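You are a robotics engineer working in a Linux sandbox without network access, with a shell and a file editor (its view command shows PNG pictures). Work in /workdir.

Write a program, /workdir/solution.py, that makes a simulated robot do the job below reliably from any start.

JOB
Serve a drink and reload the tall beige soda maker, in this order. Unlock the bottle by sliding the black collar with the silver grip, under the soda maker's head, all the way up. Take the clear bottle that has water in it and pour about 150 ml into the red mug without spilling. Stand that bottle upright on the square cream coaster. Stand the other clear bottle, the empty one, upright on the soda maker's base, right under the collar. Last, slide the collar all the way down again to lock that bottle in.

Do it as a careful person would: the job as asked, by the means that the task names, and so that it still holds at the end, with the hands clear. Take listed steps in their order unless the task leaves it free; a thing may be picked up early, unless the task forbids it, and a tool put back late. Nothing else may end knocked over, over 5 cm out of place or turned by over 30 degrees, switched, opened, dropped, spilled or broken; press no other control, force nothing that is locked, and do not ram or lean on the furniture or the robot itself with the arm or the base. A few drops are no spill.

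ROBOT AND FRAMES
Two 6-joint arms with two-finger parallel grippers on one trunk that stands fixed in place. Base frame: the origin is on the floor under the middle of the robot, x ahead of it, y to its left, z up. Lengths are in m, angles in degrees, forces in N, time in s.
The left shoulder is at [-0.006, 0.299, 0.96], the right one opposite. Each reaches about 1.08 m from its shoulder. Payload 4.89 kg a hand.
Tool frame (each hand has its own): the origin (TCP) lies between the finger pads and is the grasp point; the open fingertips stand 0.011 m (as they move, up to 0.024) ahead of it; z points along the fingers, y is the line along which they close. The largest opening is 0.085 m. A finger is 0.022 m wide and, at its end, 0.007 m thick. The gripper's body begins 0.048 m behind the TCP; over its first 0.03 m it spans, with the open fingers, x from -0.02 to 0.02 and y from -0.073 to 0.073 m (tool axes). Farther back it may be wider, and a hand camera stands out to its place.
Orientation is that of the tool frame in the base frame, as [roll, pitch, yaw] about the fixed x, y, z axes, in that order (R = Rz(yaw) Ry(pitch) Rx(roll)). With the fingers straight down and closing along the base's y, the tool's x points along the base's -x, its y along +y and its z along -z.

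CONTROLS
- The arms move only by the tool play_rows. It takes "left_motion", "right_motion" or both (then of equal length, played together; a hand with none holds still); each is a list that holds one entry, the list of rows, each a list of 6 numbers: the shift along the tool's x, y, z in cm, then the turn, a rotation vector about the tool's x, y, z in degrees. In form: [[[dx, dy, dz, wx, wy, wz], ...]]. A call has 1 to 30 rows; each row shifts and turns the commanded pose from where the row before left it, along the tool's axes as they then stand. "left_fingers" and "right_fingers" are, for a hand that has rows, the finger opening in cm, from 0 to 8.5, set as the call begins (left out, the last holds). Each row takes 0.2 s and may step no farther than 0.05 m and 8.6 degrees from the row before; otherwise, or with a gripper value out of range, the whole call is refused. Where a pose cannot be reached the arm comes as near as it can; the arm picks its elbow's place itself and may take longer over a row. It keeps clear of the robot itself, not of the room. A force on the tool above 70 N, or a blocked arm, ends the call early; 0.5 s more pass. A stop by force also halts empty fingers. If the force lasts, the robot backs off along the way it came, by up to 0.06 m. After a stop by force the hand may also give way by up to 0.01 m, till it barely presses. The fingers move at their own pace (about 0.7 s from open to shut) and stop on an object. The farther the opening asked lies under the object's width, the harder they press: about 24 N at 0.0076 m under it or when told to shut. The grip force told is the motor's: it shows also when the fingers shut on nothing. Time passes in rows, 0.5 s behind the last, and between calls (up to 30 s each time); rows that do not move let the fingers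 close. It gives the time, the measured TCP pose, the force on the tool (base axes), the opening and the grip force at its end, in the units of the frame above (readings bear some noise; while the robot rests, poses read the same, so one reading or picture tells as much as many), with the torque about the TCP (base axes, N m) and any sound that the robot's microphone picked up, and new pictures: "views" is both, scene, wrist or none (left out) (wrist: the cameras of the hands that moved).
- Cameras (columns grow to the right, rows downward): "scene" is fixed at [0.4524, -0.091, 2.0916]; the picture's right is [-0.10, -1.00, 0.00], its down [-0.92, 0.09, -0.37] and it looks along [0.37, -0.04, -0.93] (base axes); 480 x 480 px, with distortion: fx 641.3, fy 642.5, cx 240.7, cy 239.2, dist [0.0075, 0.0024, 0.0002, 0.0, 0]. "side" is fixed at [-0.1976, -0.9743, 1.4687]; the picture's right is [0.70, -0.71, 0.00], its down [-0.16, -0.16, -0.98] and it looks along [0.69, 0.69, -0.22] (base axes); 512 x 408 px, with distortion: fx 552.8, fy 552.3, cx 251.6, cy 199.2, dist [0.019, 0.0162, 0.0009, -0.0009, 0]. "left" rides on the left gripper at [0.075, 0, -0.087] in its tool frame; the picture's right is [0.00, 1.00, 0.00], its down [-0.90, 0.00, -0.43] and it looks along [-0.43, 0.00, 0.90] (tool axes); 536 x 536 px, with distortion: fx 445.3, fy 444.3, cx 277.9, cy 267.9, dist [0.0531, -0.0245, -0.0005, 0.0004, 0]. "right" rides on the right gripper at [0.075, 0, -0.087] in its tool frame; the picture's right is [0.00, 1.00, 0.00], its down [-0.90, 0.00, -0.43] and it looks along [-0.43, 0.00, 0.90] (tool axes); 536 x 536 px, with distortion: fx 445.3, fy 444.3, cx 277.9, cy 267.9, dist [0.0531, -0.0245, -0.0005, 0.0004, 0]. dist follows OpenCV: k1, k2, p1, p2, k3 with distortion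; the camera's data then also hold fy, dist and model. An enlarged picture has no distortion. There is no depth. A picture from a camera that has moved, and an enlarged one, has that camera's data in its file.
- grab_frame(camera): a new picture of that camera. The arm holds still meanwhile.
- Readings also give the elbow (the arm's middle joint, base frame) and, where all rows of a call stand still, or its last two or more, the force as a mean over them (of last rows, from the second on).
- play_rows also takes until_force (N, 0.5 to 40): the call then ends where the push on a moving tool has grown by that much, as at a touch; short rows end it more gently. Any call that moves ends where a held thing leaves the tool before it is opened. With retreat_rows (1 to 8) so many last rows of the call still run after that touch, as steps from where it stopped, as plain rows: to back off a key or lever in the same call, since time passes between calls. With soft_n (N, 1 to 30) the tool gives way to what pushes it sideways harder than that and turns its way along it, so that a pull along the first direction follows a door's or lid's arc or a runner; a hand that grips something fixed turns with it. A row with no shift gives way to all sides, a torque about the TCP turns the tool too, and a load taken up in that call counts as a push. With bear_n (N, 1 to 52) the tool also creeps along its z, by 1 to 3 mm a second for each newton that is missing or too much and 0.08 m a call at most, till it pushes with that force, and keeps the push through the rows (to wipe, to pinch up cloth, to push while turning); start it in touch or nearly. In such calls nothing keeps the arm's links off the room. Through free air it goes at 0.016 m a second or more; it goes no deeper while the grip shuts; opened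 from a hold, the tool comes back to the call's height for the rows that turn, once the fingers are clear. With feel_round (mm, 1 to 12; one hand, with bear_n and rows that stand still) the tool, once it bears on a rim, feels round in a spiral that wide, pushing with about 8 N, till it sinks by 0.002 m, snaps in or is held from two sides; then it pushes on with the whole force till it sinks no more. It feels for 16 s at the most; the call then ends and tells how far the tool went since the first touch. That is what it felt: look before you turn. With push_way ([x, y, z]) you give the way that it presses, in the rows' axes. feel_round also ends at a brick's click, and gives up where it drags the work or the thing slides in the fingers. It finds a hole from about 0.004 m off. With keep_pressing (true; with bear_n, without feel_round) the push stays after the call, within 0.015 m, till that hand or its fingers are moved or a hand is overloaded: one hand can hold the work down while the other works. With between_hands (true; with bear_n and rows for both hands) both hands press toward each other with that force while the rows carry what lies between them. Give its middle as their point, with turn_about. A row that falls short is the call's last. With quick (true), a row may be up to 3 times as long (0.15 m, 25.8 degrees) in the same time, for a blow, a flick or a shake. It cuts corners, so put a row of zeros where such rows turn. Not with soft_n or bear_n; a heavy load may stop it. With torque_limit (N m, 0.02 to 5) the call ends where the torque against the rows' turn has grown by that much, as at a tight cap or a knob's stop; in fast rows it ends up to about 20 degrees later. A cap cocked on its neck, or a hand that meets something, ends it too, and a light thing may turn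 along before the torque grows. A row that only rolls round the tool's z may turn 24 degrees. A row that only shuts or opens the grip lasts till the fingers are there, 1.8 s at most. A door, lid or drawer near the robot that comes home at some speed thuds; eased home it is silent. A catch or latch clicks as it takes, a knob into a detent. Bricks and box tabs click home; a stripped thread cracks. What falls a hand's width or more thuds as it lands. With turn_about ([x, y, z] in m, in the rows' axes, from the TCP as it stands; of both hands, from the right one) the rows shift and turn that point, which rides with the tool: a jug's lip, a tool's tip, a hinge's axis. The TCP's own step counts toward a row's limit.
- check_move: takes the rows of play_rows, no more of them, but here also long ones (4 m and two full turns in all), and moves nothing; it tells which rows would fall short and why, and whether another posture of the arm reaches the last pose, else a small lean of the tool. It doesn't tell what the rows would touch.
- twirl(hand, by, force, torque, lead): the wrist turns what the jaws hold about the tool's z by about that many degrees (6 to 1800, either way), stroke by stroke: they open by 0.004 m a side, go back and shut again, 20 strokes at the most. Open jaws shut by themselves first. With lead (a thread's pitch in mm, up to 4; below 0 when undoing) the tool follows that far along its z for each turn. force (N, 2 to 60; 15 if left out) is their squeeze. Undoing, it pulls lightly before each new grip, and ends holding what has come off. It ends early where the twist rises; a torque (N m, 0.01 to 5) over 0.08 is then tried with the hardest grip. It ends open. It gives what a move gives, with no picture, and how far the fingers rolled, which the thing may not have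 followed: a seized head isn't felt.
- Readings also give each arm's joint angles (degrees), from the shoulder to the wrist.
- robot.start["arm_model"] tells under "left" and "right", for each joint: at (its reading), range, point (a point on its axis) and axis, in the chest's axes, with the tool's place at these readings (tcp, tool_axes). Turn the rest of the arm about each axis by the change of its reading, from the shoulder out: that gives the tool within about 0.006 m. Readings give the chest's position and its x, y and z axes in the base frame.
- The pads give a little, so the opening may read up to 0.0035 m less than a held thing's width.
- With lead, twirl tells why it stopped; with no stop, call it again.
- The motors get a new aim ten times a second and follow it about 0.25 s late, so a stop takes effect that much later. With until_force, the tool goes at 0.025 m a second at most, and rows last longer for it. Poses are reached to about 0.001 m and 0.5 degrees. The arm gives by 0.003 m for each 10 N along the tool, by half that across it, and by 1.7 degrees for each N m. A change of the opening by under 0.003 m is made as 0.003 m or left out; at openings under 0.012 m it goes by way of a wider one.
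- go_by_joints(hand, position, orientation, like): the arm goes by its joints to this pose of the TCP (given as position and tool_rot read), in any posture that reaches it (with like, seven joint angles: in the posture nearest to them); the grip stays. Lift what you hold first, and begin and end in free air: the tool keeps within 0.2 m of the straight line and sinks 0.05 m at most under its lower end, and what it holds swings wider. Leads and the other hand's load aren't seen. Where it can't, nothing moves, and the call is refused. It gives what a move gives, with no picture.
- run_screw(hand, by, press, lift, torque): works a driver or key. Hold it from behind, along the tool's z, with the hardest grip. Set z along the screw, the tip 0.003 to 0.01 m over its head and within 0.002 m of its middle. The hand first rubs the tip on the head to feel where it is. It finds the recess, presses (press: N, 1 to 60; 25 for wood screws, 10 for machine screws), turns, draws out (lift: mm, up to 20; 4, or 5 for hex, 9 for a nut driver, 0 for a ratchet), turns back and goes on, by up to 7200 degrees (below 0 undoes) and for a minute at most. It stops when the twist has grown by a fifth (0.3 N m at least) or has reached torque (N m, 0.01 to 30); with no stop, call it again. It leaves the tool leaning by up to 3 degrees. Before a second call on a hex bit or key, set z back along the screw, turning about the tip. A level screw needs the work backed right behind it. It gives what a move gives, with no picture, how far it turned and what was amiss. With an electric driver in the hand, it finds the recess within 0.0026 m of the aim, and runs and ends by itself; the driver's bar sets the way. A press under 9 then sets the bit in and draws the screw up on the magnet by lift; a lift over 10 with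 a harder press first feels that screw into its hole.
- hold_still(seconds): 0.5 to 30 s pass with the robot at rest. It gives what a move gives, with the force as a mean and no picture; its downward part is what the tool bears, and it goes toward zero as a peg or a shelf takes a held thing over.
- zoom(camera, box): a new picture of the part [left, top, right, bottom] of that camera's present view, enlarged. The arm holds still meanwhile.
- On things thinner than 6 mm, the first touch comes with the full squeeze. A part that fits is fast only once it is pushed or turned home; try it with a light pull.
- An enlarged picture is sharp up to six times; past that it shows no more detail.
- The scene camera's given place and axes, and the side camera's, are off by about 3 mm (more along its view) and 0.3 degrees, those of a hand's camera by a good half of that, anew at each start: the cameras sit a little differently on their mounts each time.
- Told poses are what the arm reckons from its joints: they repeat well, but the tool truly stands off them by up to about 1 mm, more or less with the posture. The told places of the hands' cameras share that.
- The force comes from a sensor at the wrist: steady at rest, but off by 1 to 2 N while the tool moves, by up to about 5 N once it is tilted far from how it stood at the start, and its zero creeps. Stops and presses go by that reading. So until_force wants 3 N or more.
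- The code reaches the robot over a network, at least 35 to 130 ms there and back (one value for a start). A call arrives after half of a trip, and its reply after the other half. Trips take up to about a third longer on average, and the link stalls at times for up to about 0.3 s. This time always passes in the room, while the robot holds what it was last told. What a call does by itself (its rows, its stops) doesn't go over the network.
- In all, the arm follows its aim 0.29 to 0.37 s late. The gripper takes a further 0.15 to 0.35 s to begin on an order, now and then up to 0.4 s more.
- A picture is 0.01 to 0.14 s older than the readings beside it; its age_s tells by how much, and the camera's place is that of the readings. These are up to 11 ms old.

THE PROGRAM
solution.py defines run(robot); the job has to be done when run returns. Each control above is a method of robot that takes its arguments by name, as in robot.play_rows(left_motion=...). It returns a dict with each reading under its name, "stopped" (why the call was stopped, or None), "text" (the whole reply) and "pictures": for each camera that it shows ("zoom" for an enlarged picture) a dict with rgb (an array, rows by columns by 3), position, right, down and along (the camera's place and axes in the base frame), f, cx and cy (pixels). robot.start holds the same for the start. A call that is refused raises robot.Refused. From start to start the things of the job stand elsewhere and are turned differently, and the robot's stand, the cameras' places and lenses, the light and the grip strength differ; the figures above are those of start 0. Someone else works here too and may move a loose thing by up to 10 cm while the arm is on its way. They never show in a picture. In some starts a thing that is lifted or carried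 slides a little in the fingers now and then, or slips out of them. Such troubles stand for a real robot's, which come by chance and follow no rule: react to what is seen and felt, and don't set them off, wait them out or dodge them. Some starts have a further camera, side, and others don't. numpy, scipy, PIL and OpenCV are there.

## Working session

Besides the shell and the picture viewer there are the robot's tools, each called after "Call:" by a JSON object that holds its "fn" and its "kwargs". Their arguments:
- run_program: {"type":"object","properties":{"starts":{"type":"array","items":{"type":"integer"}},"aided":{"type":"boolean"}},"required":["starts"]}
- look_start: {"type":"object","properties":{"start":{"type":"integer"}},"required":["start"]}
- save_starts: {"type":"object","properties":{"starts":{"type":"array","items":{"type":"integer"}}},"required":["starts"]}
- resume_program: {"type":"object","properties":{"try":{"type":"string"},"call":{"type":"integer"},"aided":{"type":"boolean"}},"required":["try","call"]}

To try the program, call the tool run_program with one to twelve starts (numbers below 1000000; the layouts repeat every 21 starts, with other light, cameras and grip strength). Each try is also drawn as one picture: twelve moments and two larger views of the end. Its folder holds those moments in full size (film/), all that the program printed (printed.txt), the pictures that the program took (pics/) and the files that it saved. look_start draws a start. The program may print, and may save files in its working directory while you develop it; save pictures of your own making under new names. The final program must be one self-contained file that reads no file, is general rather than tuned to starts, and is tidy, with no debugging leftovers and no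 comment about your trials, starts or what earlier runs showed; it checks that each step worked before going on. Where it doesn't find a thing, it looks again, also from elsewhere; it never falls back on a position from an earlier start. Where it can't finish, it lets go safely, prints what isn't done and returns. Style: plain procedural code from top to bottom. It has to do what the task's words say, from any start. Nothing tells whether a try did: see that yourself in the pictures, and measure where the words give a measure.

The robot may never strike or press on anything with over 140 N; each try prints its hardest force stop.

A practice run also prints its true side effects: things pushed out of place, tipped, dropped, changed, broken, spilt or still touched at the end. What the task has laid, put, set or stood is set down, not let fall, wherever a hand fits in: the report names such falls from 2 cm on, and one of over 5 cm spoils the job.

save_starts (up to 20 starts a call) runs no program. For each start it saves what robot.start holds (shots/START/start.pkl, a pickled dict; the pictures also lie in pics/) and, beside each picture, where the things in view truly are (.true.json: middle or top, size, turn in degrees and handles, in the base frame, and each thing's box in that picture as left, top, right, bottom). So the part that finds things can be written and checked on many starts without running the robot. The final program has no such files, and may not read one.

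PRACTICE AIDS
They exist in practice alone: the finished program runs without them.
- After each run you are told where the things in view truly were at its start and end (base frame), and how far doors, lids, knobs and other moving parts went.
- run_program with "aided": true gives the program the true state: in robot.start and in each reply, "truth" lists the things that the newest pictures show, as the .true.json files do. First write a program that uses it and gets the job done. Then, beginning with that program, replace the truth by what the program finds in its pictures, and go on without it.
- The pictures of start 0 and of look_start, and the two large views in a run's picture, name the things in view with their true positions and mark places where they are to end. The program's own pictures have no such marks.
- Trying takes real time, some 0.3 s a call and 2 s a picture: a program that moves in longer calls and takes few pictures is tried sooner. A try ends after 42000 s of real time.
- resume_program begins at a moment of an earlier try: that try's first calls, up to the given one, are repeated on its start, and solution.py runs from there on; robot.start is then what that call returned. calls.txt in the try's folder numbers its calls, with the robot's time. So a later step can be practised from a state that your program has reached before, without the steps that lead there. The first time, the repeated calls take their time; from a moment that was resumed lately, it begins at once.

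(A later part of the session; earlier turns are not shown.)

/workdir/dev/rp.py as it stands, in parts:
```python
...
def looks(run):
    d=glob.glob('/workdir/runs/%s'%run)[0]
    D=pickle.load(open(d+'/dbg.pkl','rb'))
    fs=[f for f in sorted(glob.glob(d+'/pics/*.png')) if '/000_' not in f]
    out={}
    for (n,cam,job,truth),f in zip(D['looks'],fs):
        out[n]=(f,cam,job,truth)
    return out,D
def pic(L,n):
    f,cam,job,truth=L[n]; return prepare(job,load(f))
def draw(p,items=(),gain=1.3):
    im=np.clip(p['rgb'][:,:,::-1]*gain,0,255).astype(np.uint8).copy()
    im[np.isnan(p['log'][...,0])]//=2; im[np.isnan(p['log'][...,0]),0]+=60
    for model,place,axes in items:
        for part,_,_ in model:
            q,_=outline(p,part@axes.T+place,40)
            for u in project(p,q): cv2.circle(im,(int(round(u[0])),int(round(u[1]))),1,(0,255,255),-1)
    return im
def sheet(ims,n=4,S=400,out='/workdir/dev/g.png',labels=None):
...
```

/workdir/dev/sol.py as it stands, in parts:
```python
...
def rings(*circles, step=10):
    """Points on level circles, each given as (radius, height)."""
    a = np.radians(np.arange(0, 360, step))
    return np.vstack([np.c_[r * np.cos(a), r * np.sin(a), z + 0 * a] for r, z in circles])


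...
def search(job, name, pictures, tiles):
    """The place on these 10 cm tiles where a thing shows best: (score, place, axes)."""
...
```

```bash
cd /workdir/dev; sed -n 1,420p p3.py
```

```text
# ---------------------------------------------------------------- moving

def command(job, control, **arguments):
    """Call one of the robot's controls and note the readings."""
    reply = getattr(job['robot'], control)(**arguments)
    for hand in OTHER:
        if hand + '_position' in reply:
            axes = Rotation.from_euler('xyz', reply[hand + '_tool_rot'], degrees=True).as_matrix()
            job['pose'][hand] = (np.array(reply[hand + '_position']), axes)
            job['opening'][hand] = reply[hand + '_grip_width']
    dbg_reply(job, control, arguments, reply)  #DBG
    return reply


def play(job, hand, poses, **options):
    """One row for each pose."""
    rows = [[*(100 * a[1].T @ (b[0] - a[0])), *Rotation.from_matrix(a[1].T @ b[1]).as_rotvec(degrees=True)]
            for a, b in zip([job['pose'][hand]] + poses, poses)]
    return command(job, 'play_rows', **{hand + '_motion': [np.array(rows).tolist()]}, **options)


def move(job, hand, pose, step=0.04, **options):
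    """Go straight to a pose, easing in and out, by at most about that step a row."""
    start = job['pose'][hand]
    count = min(30, steps_between(start, pose, step / 1.5, 5) + 1)
    shares = np.arange(1, count + 1) / count
    return play(job, hand, list(zip(*between(start, pose, shares ** 2 * (3 - 2 * shares)))), **options)


def reach(job, hand, pose, step=0.04):
    """Move, and make sure that the hand got there."""
    for _ in range(2):
        stopped = move(job, hand, pose, step)['stopped']
        if stopped:
            raise RuntimeError(f'the {hand} hand was {stopped}')
        if steps_between(job['pose'][hand], pose, 0.003, 1.5) == 1:
            return
    job['shunned'].append(job['goal'])
    raise RuntimeError(f'the {hand} hand fell short of its pose')


def fingers(job, hand, opening):
    command(job, 'play_rows', **{hand + '_motion': [[[0] * 6] * 3], hand + '_fingers': 100 * opening})
    return job['opening'][hand]


def force_up(reply, hand):
    return reply.get(hand + '_mean force', reply[hand + '_contact_force'])[2]


def take_posture(job, arm):
    """Swing a free hand to its resting pose, with the wrist joint over or under the tool."""
    if job['wrist'].get(arm[0]) == arm[1]:
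        return
    place, axes = resting(arm)
    like = [15, -5, 0, 60, -65, -90, 0] if arm[1] == OVER else [15, -10, 0, 70, 85, 90, 0]
    with warnings.catch_warnings(action='ignore'):
        orientation = Rotation.from_matrix(axes).as_euler('xyz', degrees=True)
    command(job, 'go_by_joints', hand=arm[0], position=place.tolist(), orientation=orientation.tolist(), like=like)
    if steps_between(job['pose'][arm[0]], (place, axes), 0.01, 3) > 1:
        raise RuntimeError(f'the {arm[0]} hand did not reach its resting pose')
    job['wrist'][arm[0]] = arm[1]


def follow_route(job, hand, goal, go=reach):
    """Go to a pose by a way that is clear; False if there is none."""
    hold = job['hold'] if job['held'] and hand == job['working'] else None
    boxes = obstacles(job, hand, other=(arm_of(job, OTHER[hand]), job['pose'][OTHER[hand]]))
    way = route(arm_of(job, hand), job['pose'][hand], goal, boxes, hold, job['opening'][hand])
    for pose in way or []:
        go(job, hand, pose)
    return way is not None


def rest(job, hand):
    if not follow_route(job, hand, resting(arm_of(job, hand))):
        raise RuntimeError(f'the {hand} hand has no clear way back')


def park(job):
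    """Take the working hand out of the way."""
    if job['working']:
        rest(job, job['working'])
        job['working'] = None


def travel(job, arm, goal):
    """Put this arm to work and bring it to a pose; False if it has no clear way there."""
    if any(steps_between(goal, pose, 0.01, 3) == 1 for pose in job['shunned']):
        return False
    if job['working'] and arm_of(job, job['working']) != arm:
        park(job)
    take_posture(job, arm)
    job['working'], job['goal'] = arm[0], goal
    return follow_route(job, arm[0], goal)


# ---------------------------------------------------------------- looking

TILES = grid(np.arange(0.67, 1.1, 0.1), np.arange(-0.65, 0.26, 0.1), [COUNTER])
THINGS = ('maker', 'mug', 'coaster', 'full', 'empty')
VIEWPOINTS = [(0, 0, 0), (0.11, 0.2, -0.03), (0.09, 0, -0.1)]


def pictures_of(job, target, offset=(0, 0, 0), cameras=('left', 'right', 'scene')):
    """Turn the free hands' cameras on a target and take pictures."""
    for hand in OTHER:
        if hand != job['working'] and hand in cameras and target is not None:
            pose = watching(arm_of(job, hand), target, offset)
            if steps_between(job['pose'][hand], pose, 0.01, 8) > 1:
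                follow_route(job, hand, pose, move)
    job['pictures'] = [prepare(job, command(job, 'grab_frame', camera=camera)['pictures'][camera])
                       for camera in cameras]
    return job['pictures']


def note_place(job, name, pictures, tiles, strictness=1.0):
    """Look for a thing in pictures and note where it stands; False if it doesn't show."""
    score, place, axes = search(job, name, pictures, tiles)
    dbg_found(job, name, pictures, score, place, axes, strictness)  #DBG
    if score < strictness * ENOUGH[name]:
        return False
    model = model_of(job, name)
    sightings = sightings_in(pictures, model, refine(pictures, model, place, axes), axes)
    if not sightings:
        return False
    known = job['sightings'].get(name)
    if known and agree(known, sightings):
        sightings = known | sightings
    elif name == 'mug':
        job['handle'] = handle_heading(pictures, place)
    job[name], job['sightings'][name] = np.r_[fused(sightings)[0], place[2]], sightings
    dbg_place(job, name, place, len(sightings), strictness)  #DBG
    return True


def find(job, name):
    """Look for a thing around its last place, then all over and from elsewhere."""
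    last = job.get(name)
    for offset in VIEWPOINTS:
        pictures = pictures_of(job, np.array([0.85, -0.1, COUNTER]) if last is None
                               else last + (0.2 if name == 'maker' else 0.05) * UP, offset)
        near = last is not None and note_place(job, name, pictures, last + square(0.1, 0.1))
        if near or note_place(job, name, pictures, TILES):
            return
    raise RuntimeError(f'the {name} bottle was not found' if name in ('full', 'empty')
                       else f'the {name} was not found')


def as_planned(job, name):
    """Find a thing again, and any other that shows; whether all of them are still in their places."""
    places = {thing: job[thing] for thing in THINGS if thing != job['held']}
    find(job, name)
    for thing in places.keys() - {name}:
        note_place(job, thing, job['pictures'], places[thing] + square(0.1, 0.1), strictness=2.0)
    return all(np.linalg.norm(job[thing] - place) < 0.012 for thing, place in places.items())


def survey(job):
    """Find everything on the counter."""
    for hand in OTHER:
        take_posture(job, (hand, UNDER))
    pictures = pictures_of(job, None)
    for name in ('maker', 'mug', 'coaster', 'empty'):
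        note_place(job, name, pictures, TILES)
    note_place(job, 'press', pictures, TILES[TILES[:, 0] > 0.9])
    note_place(job, 'jug', pictures, TILES[(TILES[:, 0] < 0.9) & (TILES[:, 1] < -0.3)])
    for name in ('maker', 'mug', 'coaster', 'empty'):
        if name not in job:
            find(job, name)
    job['full'], job['sightings']['full'] = uses_of(job, 'empty')[0], job['sightings']['maker']


def water_seen(job, least, most):
    """The millilitres in the gripped bottle, by the camera of the hand that grips it."""
    for _ in range(3):
        picture, = pictures_of(job, None, cameras=[job['working']])
        volume, score = water_in(picture, held_pose(job)[0], np.arange(max(least, 0), most))
        print('   water %.0f score %.2f' % (volume, score), '#%d' % DBG['n'])  #DBG
        if score > 0.6:
            return volume
    raise RuntimeError('the water level does not show')


def note_slide(job, slide):
    foot, axes = job['hold']
    job['hold'] = (foot - slide * axes[:, 2], axes)


def check_hold(job):
    """Note how far the bottle has slid down in the fingers, by its water level or else by its outline."""
    if job['held'] == 'full':
        slide = (job['water'] - water_seen(job, job['water'] - 200, job['water'] + 30)) / ML_PER_M
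        note_slide(job, slide)
    else:
        slide = slide_seen(job, pictures_of(job, held_pose(job)[0] + 0.1 * UP, cameras=OTHER))
        note_slide(job, slide if slide > 0.007 else 0.0)
    dbg_hold(job, slide)  #DBG


# ---------------------------------------------------------------- the collar

def collar_height(job, pictures):
    """How far the collar is raised."""
    lifts = np.arange(-0.01, COLLAR_TRAVEL + 0.01, 0.0005)
    shifts = grid([0.0], np.arange(-0.002, 0.0021, 0.001), lifts)
    fit = sum(match(picture, COLLAR, job['maker'], shifts, 0.0015)
              / np.linalg.norm(picture['position'] - job['maker']) for picture in pictures)
    return shifts[fit.argmax(), 2]


def hold_maker_down(job, hand):
    """Press on the maker's base so that it can't tip; whether the hand got there."""
    take_posture(job, (hand, UNDER))
    fingers(job, hand, 0.0)
    other = (arm_of(job, OTHER[hand]), job['pose'][OTHER[hand]])
    for _, (back, over) in steadying_choices(job, hand, other)[:4]:
        if follow_route(job, hand, back):
            reach(job, hand, over, 0.01)
            r = \
            play(job, hand, [job['pose'][hand]] * 8, bear_n=22, push_way=(over[1].T @ -UP).tolist(),
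                 keep_pressing=True)
            print('   steady', hand, (1000 * (job['pose'][hand][0] - over[0])).round(1), r[hand + '_contact_force'])  #DBG
            return True
    return False


def push_collar(job, hand, travel_left, free, limit):
    """Slide the pinched grip by so much and on to its stop, then take the strain off."""
    sign, end = np.sign(travel_left), shifted(job['pose'][hand], travel_left * UP)
    dbg_collar(job, hand, end, free)  #DBG
    push = abs(force_up(move(job, hand, end, 0.004, until_force=limit), hand) - free)
    job['drag'] = max(job['drag'], push)
    dbg_collar(job, hand, end, free)  #DBG
    for _ in range(8):
        short = sign * (end[0] - job['pose'][hand][0])[2] + 0.002
        if short < 0.0005 or push > min(job['drag'] + 5, limit):
            break
        step = sign * min(short + 0.001, 0.004) * UP
        push = abs(force_up(move(job, hand, shifted(job['pose'][hand], step)), hand) - free)
        dbg_collar(job, hand, end, free)  #DBG
    for _ in range(4):
        push = force_up(command(job, 'hold_still', seconds=0.5), hand) - free
        if abs(push) < 4:
            break
        move(job, hand, shifted(job['pose'][hand], (0.0002 if sign > 0 else 0.0004) * push * UP))
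        dbg_collar(job, hand, end, free)  #DBG


def slide_collar(job, raised):
    """Pinch the silver grip and slide the collar to that end of its travel."""
    for _ in range(5):
        for _, arm, heading, pitch, roll in collar_choices(job, raised)[:8]:
            if travel(job, arm, collar_way(job, heading, pitch, roll, raised)[0]):
                break
        else:
            raise RuntimeError('no clear way to the collar')
        hand, helper = arm[0], OTHER[arm[0]]
        print('collar', arm, heading, pitch, roll)  #DBG
        if not as_planned(job, 'maker'):
            continue
        way, seen = collar_way(job, heading, pitch, roll, raised), collar_height(job, job['pictures'])
        fingers(job, hand, 0.024)
        reach(job, hand, way[0])
        reach(job, hand, way[1], 0.015)
        steady = not raised or hold_maker_down(job, helper)
        free = force_up(command(job, 'hold_still', seconds=0.5), hand)
        if 0.005 < fingers(job, hand, 0.004) < 0.015:
            push_collar(job, hand, raised - job['raised'], free, 40 if steady else 17)
        fingers(job, hand, 0.022)
        if raised:
            reach(job, helper, shifted(job['pose'][helper], 0.02 * UP), 0.01)
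            rest(job, helper)
            fingers(job, helper, OPEN)
        reach(job, hand, shifted(job['pose'][hand], -0.06 * ahead(heading)), 0.015)
        pictures = pictures_of(job, job['maker'] + 0.2 * UP, cameras=OTHER)
        height = np.clip(job['raised'] + collar_height(job, pictures) - seen, 0, COLLAR_TRAVEL)
        print('   collar height %.1f seen %.1f %.1f' % (1000 * height, 1000 * seen, 1000 * collar_height(job, pictures)), dbg_truth(job, 'collar'))  #DBG
        job['raised'] = raised if abs(height - raised) < 0.004 else height
        note_place(job, 'maker', pictures, [job['maker']])
        if job['raised'] == raised:
            return
    raise RuntimeError('the collar did not slide to its end')


# ---------------------------------------------------------------- the bottles

def approach(job, name, uses):
    """Bring an open hand before a bottle, for a grip that suits its uses: (grip, heading, spot)."""
    for _, grip, spot in taking_plans(job, name, uses)[:4]:
        _, arm, hold = GRIPS[grip]
        for _, heading in standing_choices(job, name, job[name], arm, hold)[:2]:
            if job['opening'][arm[0]] < OPEN - 0.002:
                fingers(job, arm[0], OPEN)
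            if travel(job, arm, grasp_way(job[name], heading, hold)[0]):
                return grip, heading, spot
    raise RuntimeError(f'no clear way to the {name} bottle')


def lift(job, foot, heading):
    out, lifted = setting_way(job, foot, heading, job['hold'])
    reach(job, job['working'], lifted, 0.006)
    check_hold(job)
    reach(job, job['working'], setting_way(job, foot, heading, job['hold'])[0], 0.015)


def take(job, name, uses):
    """Take up a bottle; the spot to stand it on first if this grip doesn't serve, else None."""
    for _ in range(6):
        grip, heading, spot = approach(job, name, uses)
        _, (hand, _), hold = GRIPS[grip]
        print('take', name, GRIPS[grip][1], grip % 6, heading, spot)  #DBG
        if not as_planned(job, name):
            continue
        back, grasp = grasp_way(job[name], heading, hold)
        reach(job, hand, back)
        reach(job, hand, grasp, 0.015)
        if abs(fingers(job, hand, 0.0) - 2 * np.interp(grip_height(hold), *PROFILE)) < 0.009:
            job['held'], job['grip'], job['hold'] = name, grip, hold
            if name == 'full' and 'filled' not in job:
                job['filled'] = job['water'] = water_seen(job, 150, 660)
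            lift(job, job[name], heading)
            return spot
        fingers(job, hand, OPEN)
        reach(job, hand, back, 0.015)
    raise RuntimeError(f'the {name} bottle could not be gripped')


def lower(job, foot, heading):
    """Lower the held bottle till it stands, which also tells how far it has slid."""
    hand, stop = job['working'], np.inf
    lowest = hand_for(job['hold'], foot - 0.02 * UP, turn(UP, heading))
    for _ in range(4):
        count = min(30, steps_between(job['pose'][hand], lowest, 0.001, 1))
        poses = zip(*between(job['pose'][hand], lowest, np.arange(1, count + 1) / count))
        reply = play(job, hand, list(poses), until_force=3.5)
        height = (held_pose(job)[0] - foot)[2]
        print('   touch', (reply['stopped'] or '')[:18], 'foot %.1f' % (1000 * height), reply[hand + '_contact_force'])  #DBG
        if reply['stopped'] and (height < 0.005 or stop - height < 0.002):
            return note_slide(job, height)
        stop = height
    raise RuntimeError(f'the {job["held"]} bottle found no ground')


def let_go(job, foot, heading):
    hand = job['working']
    job['released'] = job['pose'][hand]
    fingers(job, hand, OPEN)
    job[job['held']], job['sightings'][job['held']], job['held'] = foot, {}, None
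    reach(job, hand, shifted(job['pose'][hand], -STAND_OFF * ahead(heading)), 0.015)


def stand(job, base, spot=None):
    """Stand the held bottle on the coaster or the maker, or on a spot; the heading, or None if it didn't."""
    name, hand = job['held'], job['working']
    for _ in range(5):
        foot = uses_of(job, name)[-1] if base else spot
        for _, heading in standing_choices(job, name, foot, arm_of(job, hand), job['hold'])[:4]:
            if travel(job, arm_of(job, hand), setting_way(job, foot, heading, job['hold'])[0]):
                break
        else:
            return None
        print('stand', name, base, heading)  #DBG
        if as_planned(job, base or 'maker'):
            break
    else:
        return None
    check_hold(job)
    foot = uses_of(job, name)[-1] if base else spot
    for pose in setting_way(job, foot, heading, job['hold']):
        reach(job, hand, pose, 0.015)
    lower(job, foot, heading)
    if name == 'full':
        job['water'] = water_seen(job, job['water'] - 50, job['water'] + 130)
        job['served'] = job['served'] and job['filled'] - job['water'] > SERVING - 25
        print('   POURED by touch %.0f' % (job['filled'] - job['water']))  #DBG
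        if base and not job['served']:
            return lift(job, foot, heading)
    let_go(job, foot, heading)
    find(job, name)
    return heading


def stand_anywhere(job):
    if all(stand(job, None, spot) is None for spot in free_spots(job, job['held'])):
        raise RuntimeError(f'no room to set the {job["held"]} bottle down')


def fetch(job, name, uses):
    """Get a bottle into a hand that can serve its next use, if need be by way of a spot on the counter."""
    for _ in range(4):
        if job['held']:
            plans = grip_plans(job, name, uses, np.where(np.arange(len(GRIPS)) == job['grip'], 0, np.inf))
            spot = plans[0][2] if plans else None
        else:
            spot = take(job, name, uses)
        if spot is None:
            return
        if stand(job, None, spot) is None:
            stand_anywhere(job)
    raise RuntimeError(f'no grip on the {name} bottle serves')


def make_room(job):
    """Stand the empty bottle aside if the full one on the coaster would shut it in."""
    spot = spot_aside(job)
    if spot is not None:
        fetch(job, 'empty', [spot])
        if stand(job, None, spot) is None:
            stand_anywhere(job)


def deliver(job, name, base):
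    """Stand a bottle on its base once the drink is served; the hand's heading there."""
    for _ in range(4):
        serve(job)
        fetch(job, name, uses_of(job, name))
        heading = stand(job, base)
```

```bash
cd /workdir/dev; sed -n 420,600p p3.py; cat dbg.py
```

```text
        heading = stand(job, base)
        if heading is None and job['served']:
            stand_anywhere(job)
        elif heading is not None and np.linalg.norm(job[name] - uses_of(job, name)[-1]) < 0.015:
            return heading
    raise RuntimeError(f'the {name} bottle does not stand on the {base}')


def neck_offset(job):
    """The shift that brings the empty bottle right under the collar, from close-ups of both."""
    sides, offsets = [], []
    middle = job['maker'] + 0.24 * UP
    for hand, picture in zip(OTHER, pictures_of(job, middle, cameras=OTHER)):
        u, v = project(picture, middle)
        half = 0.1 * picture['f'] / np.linalg.norm(middle - picture['position'])
        box = [int(u - half), int(v - half), int(u + half), int(v + half)]
        close = prepare(job, command(job, 'zoom', camera=hand, box=box)['pictures']['zoom'])
        side = ahead(heading_of(middle - close['position']) + 90)
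        collar, neck = (refine([close], model, place) for model, place in (
            (model_of(job, 'maker')[:1], job['maker']), (BOTTLE, job['empty'])))
        sides.append(side[:2])
        offsets.append(side @ (collar - neck))
    return np.r_[np.linalg.solve(sides, offsets), 0.0]


def reload(job):
    """Stand the empty bottle on the maker, and shift it till it is right under the collar."""
    heading = deliver(job, 'empty', 'maker')
    arm = arm_of(job, job['working'])
    for tries_left in (2, 1, 0):
        park(job)
        offset = neck_offset(job)
        print('   neck offset', (offset * 1000).round(1), 'true', dbg_truth(job, 'offset'))  #DBG
        if np.linalg.norm(offset) < (0.0035 if tries_left else 0.006):
            return
        grasp, foot = job['released'], uses_of(job, 'empty')[0]
        if not tries_left or not travel(job, arm, shifted(grasp, -STAND_OFF * ahead(heading))):
            break
        reach(job, arm[0], grasp, 0.015)
        fingers(job, arm[0], 0.0)
        job['held'] = 'empty'
        reach(job, arm[0], shifted(grasp, 0.005 * UP), 0.004)
        reach(job, arm[0], shifted(grasp, 0.005 * UP + offset), 0.004)
        lower(job, np.r_[held_pose(job)[0][:2], foot[2]], heading)
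        let_go(job, foot, heading)
    raise RuntimeError('the empty bottle does not stand right under the collar')


# ---------------------------------------------------------------- pouring

def tip(job, heading, side, wanted):
    """Tip the bottle till about so much has run out, as felt by its weight, and right it again."""
    hand = job['working']

    def tilt_through(tilts):
        reply = play(job, hand, pouring_way(job, heading, side, job['hold'], tilts))
        if reply['stopped']:
            raise RuntimeError(f'the pouring was {reply["stopped"]}')
        return reply  #DBG

    def weigh():
        reply = command(job, 'hold_still', seconds=0.5)
        return reply['t'], -force_up(reply, hand) / 0.00981

    brink, tilt = tilt_that_keeps(job['water']) - 4, tilt_that_keeps(job['water'] - wanted - 68)
    tilt_through(brink * (1 - np.cos(np.linspace(0, np.pi, 25)[1:])) / 2)
    r = \
    tilt_through(np.linspace(brink, tilt, int((tilt - brink) / 1.5) + 2)[1:])
    print('   tilt %.1f -> %.1f wanted %.0f' % (brink + 4, tilt, wanted), r['t'], -force_up(r, hand) / 0.00981)  #DBG
    log = [weigh()]
    for _ in range(12):
        log.append(weigh())
        first, rate = ((a[1] - b[1]) / (b[0] - a[0]) for a, b in (log[:2], log[-2:]))
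        missing = wanted - (1.7 * first + log[0][1] - log[-1][1] + 0.8 * rate)
        if missing < max(0.8 * rate, 2):
            time.sleep(float(np.clip(missing / max(rate, 2), 0, 1)))
            break
    print('   log', [(round(t - r['t'], 2), round(w, 1)) for t, w in log], 'missing %.0f' % missing)  #DBG
    tilt_through(np.r_[np.linspace(tilt, brink, 6)[1:], brink * (1 - np.sin(np.linspace(0, np.pi / 2, 25)[1:]) ** 1.5)])


def serve(job):
    """Pour a serving into the mug, most of it at once, and check it by the water left in the bottle."""
    for _ in range(9):
        if job['served']:
            return
        fetch(job, 'full', uses_of(job, 'full'))
        arm = arm_of(job, job['working'])
        for _, heading, side in pouring_choices(job, arm, job['hold'])[:4]:
            if travel(job, arm, pouring_way(job, heading, side, job['hold'], [0])[0]):
                break
        else:
            stand_anywhere(job)
            continue
        print('pour', heading, side)  #DBG
        if not as_planned(job, 'mug'):
            continue
        check_hold(job)
        reach(job, arm[0], pouring_way(job, heading, side, job['hold'], [0])[0])
        missing = SERVING - (job['filled'] - job['water'])
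        tip(job, heading, side, missing - (3 if missing < 70 else 28))
        job['water'] = water_seen(job, job['water'] - 250, job['water'] + 10)
        job['served'] = job['filled'] - job['water'] > SERVING - 8
        print('   POURED %.0f' % (job['filled'] - job['water']))  #DBG
    raise RuntimeError('the mug did not get its serving')


# ---------------------------------------------------------------- the job

def recover(job):
    """After a mishap: set down what is held, take the hands away and look at everything again."""
    hand = job['working']
    if job['held'] and job['opening'][hand] < 0.025:
        job[job['held']] = np.r_[held_pose(job)[0][:2], COUNTER]
        job['sightings'][job['held']], job['held'] = {}, None
    if job['held']:
        stand_anywhere(job)
    elif hand:
        fingers(job, hand, OPEN)
        place, axes = job['pose'][hand]
        move(job, hand, (place - 0.06 * ahead(heading_of(axes[:, 2])), axes), 0.015)
    park(job)
    for hand in job['wrist']:
        rest(job, hand)


def attempt(job, step, arguments):
    """Do a step, afresh if it goes wrong; whether it is done."""
    for _ in range(3):
        try:
            step(job, *arguments)
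            return True
        except (RuntimeError, job['robot'].Refused) as trouble:
            print(f'Trouble: {trouble}.')
        try:
            recover(job)
        except (RuntimeError, job['robot'].Refused) as trouble:
            print(f'Trouble in clearing up: {trouble}.')
    return False


def run(robot):
    job = {'robot': robot, 'pose': {}, 'opening': {}, 'wrist': {}, 'sightings': {}, 'shunned': [], 'goal': None,
           'working': None, 'held': None, 'hold': None, 'grip': None, 'raised': 0.0, 'drag': 0.0, 'served': False}
    steps = [('find the things', survey),
             ('unlock the bottle', slide_collar, COLLAR_TRAVEL),
             ('make room', make_room),
             ('pour the drink', serve),
             ('stand the bottle on the coaster', deliver, 'full', 'coaster'),
             ('stand the empty bottle under the collar', reload),
             ('lock it in', slide_collar, 0.0),
             ('clear the hands', park)]
    for number, (_, step, *arguments) in enumerate(steps):
        if not attempt(job, step, arguments):
            print('Not done: ' + '; '.join(step[0] for step in steps[number:]) + '.')
            dbg_end(job)  #DBG
            return
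    print(f'Done: about {job["filled"] - job["water"]:.0f} ml served, and the soda maker is reloaded.')
    dbg_end(job)  #DBG


import pickle, builtins
def print(*a):
    text = ' '.join(str(x) for x in a)
    open('log.txt', 'a').write(text + '\n')
    if text.startswith(('Done', 'Trouble', 'Not done', 'calls', '   !!')): builtins.print(text)
DBG = {'truth': {}, 'calls': [], 'looks': [], 'n': 0}
def dbg_reply(job, control, arguments, reply):
    DBG['n'] += 1
    DBG['calls'].append((control, arguments, {k: v for k, v in reply.items() if k != 'pictures'}))
    if control in ('grab_frame', 'zoom'):
        p = list(reply['pictures'].values())[0]
        DBG['looks'].append((DBG['n'], arguments['camera'], {k: (dict(v) if isinstance(v, dict) else v) for k, v in job.items() if k not in ('robot', 'pictures')}, reply.get('truth')))
    T = DBG['truth']
    for t in reply.get('truth') or []:
        name = t['name']
        if name == 'soda bottle':
            c = np.array(t['centre'])
            if 'full' not in T and abs(t['foot_top_z'][0] - 0.92) < 0.003: name = 'full'
            elif 'empty' not in T and abs(t['foot_top_z'][0] - 0.9) < 0.003: name = 'empty'
            elif job['held']:
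                o = 'empty' if job['held'] == 'full' else 'full'
                name = o if o in T and np.linalg.norm(c - T[o]['centre']) < np.linalg.norm(c - held_pose(job)[0] - 0.11 * UP) else job['held']
            else:
                name = min(('full', 'empty'), key=lambda k: np.linalg.norm(c[:2] - (job[k][:2] if k in job else np.array(T[k]['centre'][:2]) if k in T else 9)))
        old = T.get(name)
        T[name] = t
        if old and name != job['held'] and name in ('full', 'empty', 'mug', 'transfer coaster', 'soda maker', 'milk jug', 'citrus press') and old.get('_free', True):
            a, b = (np.array(x.get('centre', x.get('top'))) for x in (old, t))
            if np.linalg.norm(a - b) > 0.004: print('   !! MOVED', name, a, b, old.get('yaw'), t.get('yaw'), 'call', DBG['n'])
        t['_free'] = name != job['held']
    if reply.get('stopped') and 'as much as was asked' not in reply['stopped']: print('   !!', '   call', DBG['n'], 'stopped:', reply['stopped'])
    for k, v in reply.items():
        if 'sound' in k or 'heard' in k: print('   call', DBG['n'], k, v)
def dbg_truth(job, name):
    T = DBG['truth']
    try:
        if name == 'mug':
            return np.r_[T['mug']['centre'][:2], 0.9] - 0.02 * ahead(T['mug']['yaw'])
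        if name == 'coaster': return np.r_[T['transfer coaster']['centre'][:2], 0.9]
        if name == 'maker': return np.r_[T['bottle collar']['centre'][:2], 0.9] + [0.017, 0, 0]
        if name == 'collar': return round(46 - 1000 * T['bottle collar']['now'], 1)
        if name == 'offset': return ((dbg_truth(job, 'maker') - dbg_truth(job, 'empty'))[:2] * 1000).round(1)
        return np.r_[T[name]['centre'][:2], T[name]['foot_top_z'][0]]
    except KeyError:
        return None
def dbg_found(job, name, pictures, score, place, axes, strict):
    DBG['last'] = '%-7s #%d score %.2f [%s]' % (name, DBG['n'], score, ' '.join('%.2f' % match(p, model_of(job, name), place, np.zeros((1, 3)), 0.005, axes)[0] for p in pictures))
    DBG['before'] = job.get(name)
    if score < ENOUGH[name] and strict == 1: print('   NOT FOUND', DBG['last'], place.round(3), dbg_truth(job, name))
def dbg_place(job, name, place, n, strict):
    t = dbg_truth(job, name)
    e = (job[name][:2].round(3),) if t is None else ('err', ((place - t)[:2] * 1000).round(1), 'kept', ((job[name] - t)[:2] * 1000).round(1))
    h = ('handle', job['handle'], DBG['truth'].get('mug', {}).get('yaw')) if name == 'mug' else ()
    jump = DBG['before'] is not None and np.linalg.norm(DBG['before'] - job[name]) > 0.012
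    if jump: print('   !! JUMP', DBG['last'], DBG['before'].round(3), job[name].round(3), *e)
    elif strict == 1 or (t is not None and np.linalg.norm((job[name] - t)[:2]) > 0.006): print('  ', DBG['last'], 'n', n, *e, *h, '' if strict == 1 else 'ASIDE')
def dbg_hold(job, slide):
    t = DBG['truth'].get(job['held']); foot, axes = held_pose(job); e = ''
    if t: e = 'left', (axes.T @ (np.array(t['centre']) - foot - 0.1115 * axes[:, 2]) * 1000).round(1).tolist(), 'tilt', t['tilt']
    print('   hold #%d slide %.1f height %.0f' % (DBG['n'], 1000 * slide, 1000 * grip_height(job['hold'])), 'w', job['opening'][job['working']], *e)
def dbg_collar(job, hand, end, free):
    r = DBG['calls'][-1][2]
    print('   collar z %.1f F %.1f' % (1000 * (job['pose'][hand][0][2] - end[0][2]), force_up(r, hand) - free), r[hand + '_contact_force'][:2], r[hand + '_grip_width'], 'other', r[OTHER[hand] + '_contact_force'])
def dbg_end(job):
    print('calls', DBG['n'], 'looks', len(DBG['looks']), 't', [c[2]['t'] for c in DBG['calls'] if 't' in c[2]][-1], 'cpu %.0f' % time.process_time())
    pickle.dump(DBG, open('dbg.pkl', 'wb'))
def dbg_scores(volumes, scores):
    DBG['scores'] = (volumes, scores)
```

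```bash
cd /workdir/dev; cat rp.py; echo ------; cat neck.py; echo ------; cat t22.py; echo -----; cat t26.py; echo ----; cat t27.py; echo ---; cat brief.py; echo ---; cat holds2.py; ls /workdir /workdir/runs | head -120
```

```text
import pickle,glob,re,sys,json,builtins
import sol
from sol import *
from cam import load
print=builtins.print
np.set_printoptions(precision=3,suppress=True,linewidth=200)
def looks(run):
    d=glob.glob('/workdir/runs/%s'%run)[0]
    D=pickle.load(open(d+'/dbg.pkl','rb'))
    fs=[f for f in sorted(glob.glob(d+'/pics/*.png')) if '/000_' not in f]
    out={}
    for (n,cam,job,truth),f in zip(D['looks'],fs):
        out[n]=(f,cam,job,truth)
    return out,D
def pic(L,n):
    f,cam,job,truth=L[n]; return prepare(job,load(f))
def draw(p,items=(),gain=1.3):
    im=np.clip(p['rgb'][:,:,::-1]*gain,0,255).astype(np.uint8).copy()
    im[np.isnan(p['log'][...,0])]//=2; im[np.isnan(p['log'][...,0]),0]+=60
    for model,place,axes in items:
        for part,_,_ in model:
            q,_=outline(p,part@axes.T+place,40)
            for u in project(p,q): cv2.circle(im,(int(round(u[0])),int(round(u[1]))),1,(0,255,255),-1)
    return im
def sheet(ims,n=4,S=400,out='/workdir/dev/g.png',labels=None):
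    o=[]
    for i,im in enumerate(ims):
        sc=S/max(im.shape[:2]); im=cv2.resize(im,None,fx=sc,fy=sc,interpolation=cv2.INTER_AREA if sc<1 else cv2.INTER_CUBIC)
        z=np.zeros((S,S,3),np.uint8); z[:im.shape[0],:im.shape[1]]=im[:S,:S]
        if labels: cv2.putText(z,str(labels[i]),(5,18),0,0.55,(0,255,0),2)
        o.append(z)
    while len(o)%n: o.append(np.zeros_like(o[0]))
    cv2.imwrite(out,np.vstack([np.hstack(o[i:i+n]) for i in range(0,len(o),n)]))
I=np.eye(3)
def show(run,ns,n=4,S=400):
    L,D=looks(run);ims=[]
    for k in ns:
        job=L[k][2];it=[]
        for name in('maker','mug','full','empty'):
            if name in job: it.append((model_of(job,name),*(held_pose(job) if name==job['held'] else (job[name],I))))
        ims.append(draw(pic(L,k),it))
    sheet(ims,n,S,labels=['%d %s'%(k,L[k][1]) for k in ns])
if __name__=='__main__':
    if len(sys.argv)==2: print({k:v[1][0] for k,v in looks(sys.argv[1])[0].items()})
    else: show(sys.argv[1],[int(a) for a in sys.argv[2:]],*( (3,536) if len(sys.argv)<=8 else (4,400)))
------
from rp import *
def zooms(run):
    L,D=looks(run)
    return L,[n for n in L if D['calls'][n-1][0]=='zoom']
if __name__=='__main__':
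    ims=[];lab=[]
    for run in sys.argv[1:]:
        L,z=zooms(run)
        for n in z[:2]:
            p=pic(L,n);job=L[n][2]
            m=model_of(job,'maker')[:1]
            c=refine([p],m,job['maker']);b=refine([p],BOTTLE,job['empty'])
            ims.append(draw(p,[(m,c,I),(BOTTLE,b,I)]));lab.append('%s %d'%(run[4:],n))
    sheet(ims,4,380,labels=lab)
------
from rp import *
from neck import zooms
HEAD=grid([-0.043,0.15],[-0.046,0.046],[0.332,0.4])
CYL=rings((0.024,0.245),(0.024,0.279))+0.046*UP
CORE=rings((0.021,0.0),(0.021,0.5))
D2=[((-0.5,-0.5,-0.5),0.0),((-0.5,-0.5,-0.5),0.008)]
M={'old':[(CYL,DARK,[])],'sides':[(CYL,DARK,[HEAD,CORE])],'sides2':[(CYL,D2,[HEAD,CORE])],'d2':[(CYL,D2,[HEAD])]}
def lateral(p,m,place,side):
    sh=np.outer(np.arange(-0.012,0.0121,0.0003),side)
    sc=match(p,m,place,sh,0.001,marks=200); return place+sh[sc.argmax()],sc.max()
R=[]
for d in sorted(glob.glob('/workdir/runs/01[2367]_*')):
    run=d.split('/')[-1]
    try: L,z=zooms(run)
    except Exception: continue
    for n in z:
        f,cam,job,truth=L[n];T=B=None
        for t in (L[n-1][3] or [])+(truth or []):
            if t['name']=='bottle collar': T=np.r_[t['centre'][:2],0.9]+[0.017,0,0]
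            if t['name']=='soda bottle' and abs(t['foot_top_z'][0]-0.92)<0.003: B=np.r_[t['centre'][:2],0.92]
        if T is None or B is None: continue
        job['wrist']=job['wrist'];p=pic(L,n);side=ahead(heading_of(T-p['position'])+90)
        b=refine([p],BOTTLE,job['empty']);b2,_=lateral(p,BOTTLE,job['empty'],side)
        o=[]
        for k,m in M.items():
            c=refine([p],m,job['maker']) if k=='old' else lateral(p,m,job['maker'],side)[0]
            o.append(1000*side@(c-b-(T-B)))
        o.append(1000*side@(b2-b))
        R.append(o)
        if max(map(abs,o))>2: print(run,n,cam,np.round(o,1))
R=np.array(R);print(len(R),list(M),R.mean(0),R.std(0),abs(R).max(0))
-----
from rp import *
S=pickle.load(open('holds.pkl','rb'))
R0=0.0365
def mk(*tt): return [(rings((R0,0.0),step=4),t,[]) for t in tt]
V={'dark':mk([((-2.0,-2,-2),0.0)]),'blue':mk([((-8.0,0,8),0.002)]),'blue0':mk([((-8.0,0,8),0.0)]),'red':mk([((-6.0,0,0),0.0)])}
ds=np.arange(-0.009,0.0101,0.001);ls=np.arange(-0.004,0.0041,0.001)
out={}
for i in range(int(sys.argv[1]),len(S),2):
    s=S[i]
    if s['name']!='full' or (s['run']=='017_start21' and i%3) or s['tilt']>8: continue
    p=prepare(s['job'],load(s['f']));foot=s['foot']
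    tf=foot+s['axes']@s['true']
    w,sc=water_in(p,tf,np.arange(150,660));lev=FLOOR+w/ML_PER_M+s['true'][2]
    zs=lev+np.arange(-0.016,0.0161,0.0005)
    fr=turn(UP,heading_of(s['axes'][:,0]))
    sh=grid(ds,ls,zs-lev)@fr.T
    o={k:match(p,m,foot+lev*UP,sh,0.0003,np.eye(3),120).reshape(len(ds),len(ls),len(zs)).astype(np.float16) for k,m in V.items()}
    w0=water_in(p,foot+s['true'][2]*UP,np.arange(150,660))[0]
    out[i]=(o,zs,w,w0)
pickle.dump(out,open('fit%s.pkl'%sys.argv[1],'wb'))
----
import pickle,numpy as np,sys
np.set_printoptions(precision=1,suppress=True,linewidth=200)
S=pickle.load(open('holds.pkl','rb'));O={**pickle.load(open('fit0.pkl','rb')),**pickle.load(open('fit1.pkl','rb'))}
ds=np.arange(-0.009,0.0101,0.001);ls=np.arange(-0.004,0.0041,0.001);K=4536.5
I=sorted(O);G=np.array(['%s %d'%(S[i]['run'],S[i]['pours']) for i in I]);RR=np.array([S[i]['run']+S[i]['job']['working'] for i in I])
def spread(v,G):
    w=np.concatenate([(v[G==g]-v[G==g].mean())*np.sqrt((G==g).sum()/((G==g).sum()-1)) for g in set(G) if (G==g).sum()>1]);return 'sd %.1f max %.1f'%(w.std(),abs(w).max())
print('old true depth',spread(np.array([O[i][2] for i in I],float),G),'old nominal',spread(np.array([O[i][3] for i in I],float),G))
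for k in ('dark','blue','blue0','red','dark+blue','dark+blue0','red+blue','dark+dark+blue'):
    E=[];Vv=[];Sc=[]
    for i in I:
        s=S[i];o,zs,w,w0=O[i]
        A=sum(o[x].astype(float) for x in k.split('+'))/len(k.split('+'))-100*ds[:,None,None]**2
        a,b,c=np.unravel_index(A.argmax(),A.shape);E.append(1000*(np.array([ds[a],ls[b]])-s['true'][:2]));Vv.append((zs[c]-s['true'][2]-0.004)*K*1000);Sc.append(A.max())
    E=np.array(E);Vv=np.array(Vv);P=np.array([S[i]['pours']>0 for i in I]);W=np.array([O[i][2] for i in I])
    print('%-15s'%k,'vol',spread(Vv,G),'| depth err before %.1f after %.1f sd %.1f'%(E[~P,0].mean(),E[P,0].mean(),E[:,0].std()),'within',spread(E[:,0],RR),'| vs old %.1f %.1f'%((Vv-W)[~P].mean(),(Vv-W)[P].mean()),'score min %.2f mean %.2f'%(min(Sc),np.mean(Sc)))
---
import sys,re,glob
for d in sorted(sum((glob.glob('/workdir/runs/%s'%a) for a in sys.argv[1:]),[])):
    L=open(d+'/log.txt').read().split('\n'); o=[]
    for l in L:
        t=l.strip()
        if t.startswith(('take','pour','stand','collar (')): o.append(re.sub(r"[(),']|np.float64|None",'',t).replace('left','L').replace('right','R').replace('  ',' '))
        elif t.startswith('POURED'): o.append(t.replace('POURED','P').replace(' by touch','t'))
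        elif t.startswith('tilt'): o.append('w'+t.split('wanted')[1].split()[0])
        elif t.startswith('hold') and (abs(float(t.split()[3]))>5 or ('left [' in t and max(abs(x) for x in eval(t[t.index('left [')+5:t.index(']')+1]))>6)): o.append('<'+t+'>')
        elif t.startswith('touch') and abs(float(t.split('foot')[1].split()[0]))>4: o.append('<touch '+t.split('foot')[1].split()[0]+'>')
        elif t.startswith('neck'): o.append(t.replace('neck offset','N').replace('  ',' '))
        elif t.startswith('water') and float(t.split()[3])<0.75: o.append('<'+t+'>')
        elif t.startswith(('!!','Trouble','Not done','NOT FOUND','call ')): o.append('\n   '+t[:200]+'\n  ')
        elif 'kept [' in t and max(abs(float(x)) for x in t.split('kept [')[1].split(']')[0].split())>7.5: o.append('<%s %s kept %s>'%(t.split()[0],t.split()[1],t.split('kept')[1].split(']')[0]))
    print(d.split('/')[-1],'; '.join(o))
---
from rp import *
S=[]
for d in sorted(glob.glob('/workdir/runs/01[2367]_*')):
    run=d.split('/')[-1]
    try: L,D=looks(run)
    except Exception: continue
    pours=0;last=0
    for n,(f,cam,job,truth) in L.items():
        if not job.get('held') or cam!=job['working'] or job.get('grip') is None or D['calls'][n-1][0]=='zoom': continue
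        P,R=job['pose'][cam];hold=GRIPS[job['grip']][2]
        bs=[t for t in truth or [] if t['name']=='soda bottle' and np.linalg.norm(np.array(t['centre'])-P)<0.1]
        if not bs: continue
        foot,axes=P+R@hold[0],R@hold[1]
        true=axes.T@(np.array(bs[0]['centre'])-foot-0.1115*axes[:,2])
        pours=sum(1 for c,a,r in D['calls'][:n] if c=='play_rows' and len(a.get('left_motion',a.get('right_motion'))[0])==29 and abs(a.get('left_motion',a.get('right_motion'))[0][10][5])>1.5)
        S.append(dict(run=run,n=n,f=f,job=job,foot=foot,axes=axes,true=true,tilt=bs[0]['tilt'],pours=pours,name=job['held']))
pickle.dump(S,open('holds.pkl','wb'));print(len(S))
/workdir:
dev
pics
runs
shots
solution.py
start0

/workdir/runs:
003_start6
004_start6
005_start6
006_start6
007_start19
008_start19
009_start0
009_start1
009_start10
009_start11
009_start2
009_start3
009_start37
009_start4
009_start5
009_start7
009_start8
009_start9
010_start6
011_start6
012_start0
012_start1
012_start2
012_start6
013_start0
013_start10
013_start3
013_start4
013_start5
013_start7
013_start8
013_start9
014_start1
014_start5
015_start5
016_start3
016_start8
017_start10
017_start11
017_start12
017_start13
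017_start14
017_start15
017_start16
017_start17
017_start18
017_start19
017_start20
017_start21
```

```bash
cd /workdir/dev; for s in 12 16 18; do grep -n -m4 "NOT FOUND coaster" /workdir/runs/017_start$s/log.txt; done; cat > t28.py <<'E'
from rp import *
ims=[];lab=[]
for run in ('017_start12','017_start16','017_start18'):
    n=int(re.search(r'NOT FOUND coaster #(\d+)',open('/workdir/runs/%s/log.txt'%run).read()).group(1))
    L,D=looks(run)
    for k in (n-2,n-1,n):
        job=L[k][2]
        ims.append(draw(pic(L,k),[([(rings((0.064,0.005)),0,0)],job['coaster'],I)]));lab.append('%s %d %s'%(run[4:],k,L[k][1]))
sheet(ims,3,420,labels=lab)
E
python t28.py
```

```text
85:   NOT FOUND coaster #137 score 0.32 [0.10 0.20 -0.01] [0.861 0.12  0.9  ] [0.717 0.144 0.9  ]
86:   NOT FOUND coaster #137 score 0.52 [0.21 0.00 0.30] [ 1.095 -0.355  0.9  ] [0.717 0.144 0.9  ]
87:   NOT FOUND coaster #140 score 0.32 [0.12 0.00 0.05] [0.711 0.145 0.9  ] [0.717 0.144 0.9  ]
88:   NOT FOUND coaster #140 score 0.49 [0.12 0.00 0.37] [ 1.1   -0.345  0.9  ] [0.717 0.144 0.9  ]
39:   NOT FOUND coaster #91 score 0.55 [0.00 0.40 0.01] [ 0.747 -0.083  0.9  ] [ 0.749 -0.078  0.9  ]
40:   NOT FOUND coaster #91 score 0.56 [0.00 0.38 0.03] [ 0.75 -0.08  0.9 ] [ 0.749 -0.078  0.9  ]
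41:   NOT FOUND coaster #94 score 0.54 [0.00 0.38 0.01] [ 0.752 -0.083  0.9  ] [ 0.749 -0.078  0.9  ]
42:   NOT FOUND coaster #94 score 0.56 [0.00 0.38 0.02] [ 0.75 -0.08  0.9 ] [ 0.749 -0.078  0.9  ]
41:   NOT FOUND coaster #92 score 0.51 [0.00 0.20 0.16] [ 0.817 -0.083  0.9  ] [ 0.806 -0.082  0.9  ]
42:   NOT FOUND coaster #92 score 0.53 [0.00 0.26 0.11] [ 0.81 -0.08  0.9 ] [ 0.806 -0.082  0.9  ]
43:   NOT FOUND coaster #95 score 0.51 [0.00 0.20 0.16] [ 0.817 -0.083  0.9  ] [ 0.806 -0.082  0.9  ]
44:   NOT FOUND coaster #95 score 0.54 [0.20 0.10 0.22] [1.01 0.06 0.9 ] [ 0.806 -0.082  0.9  ]
```

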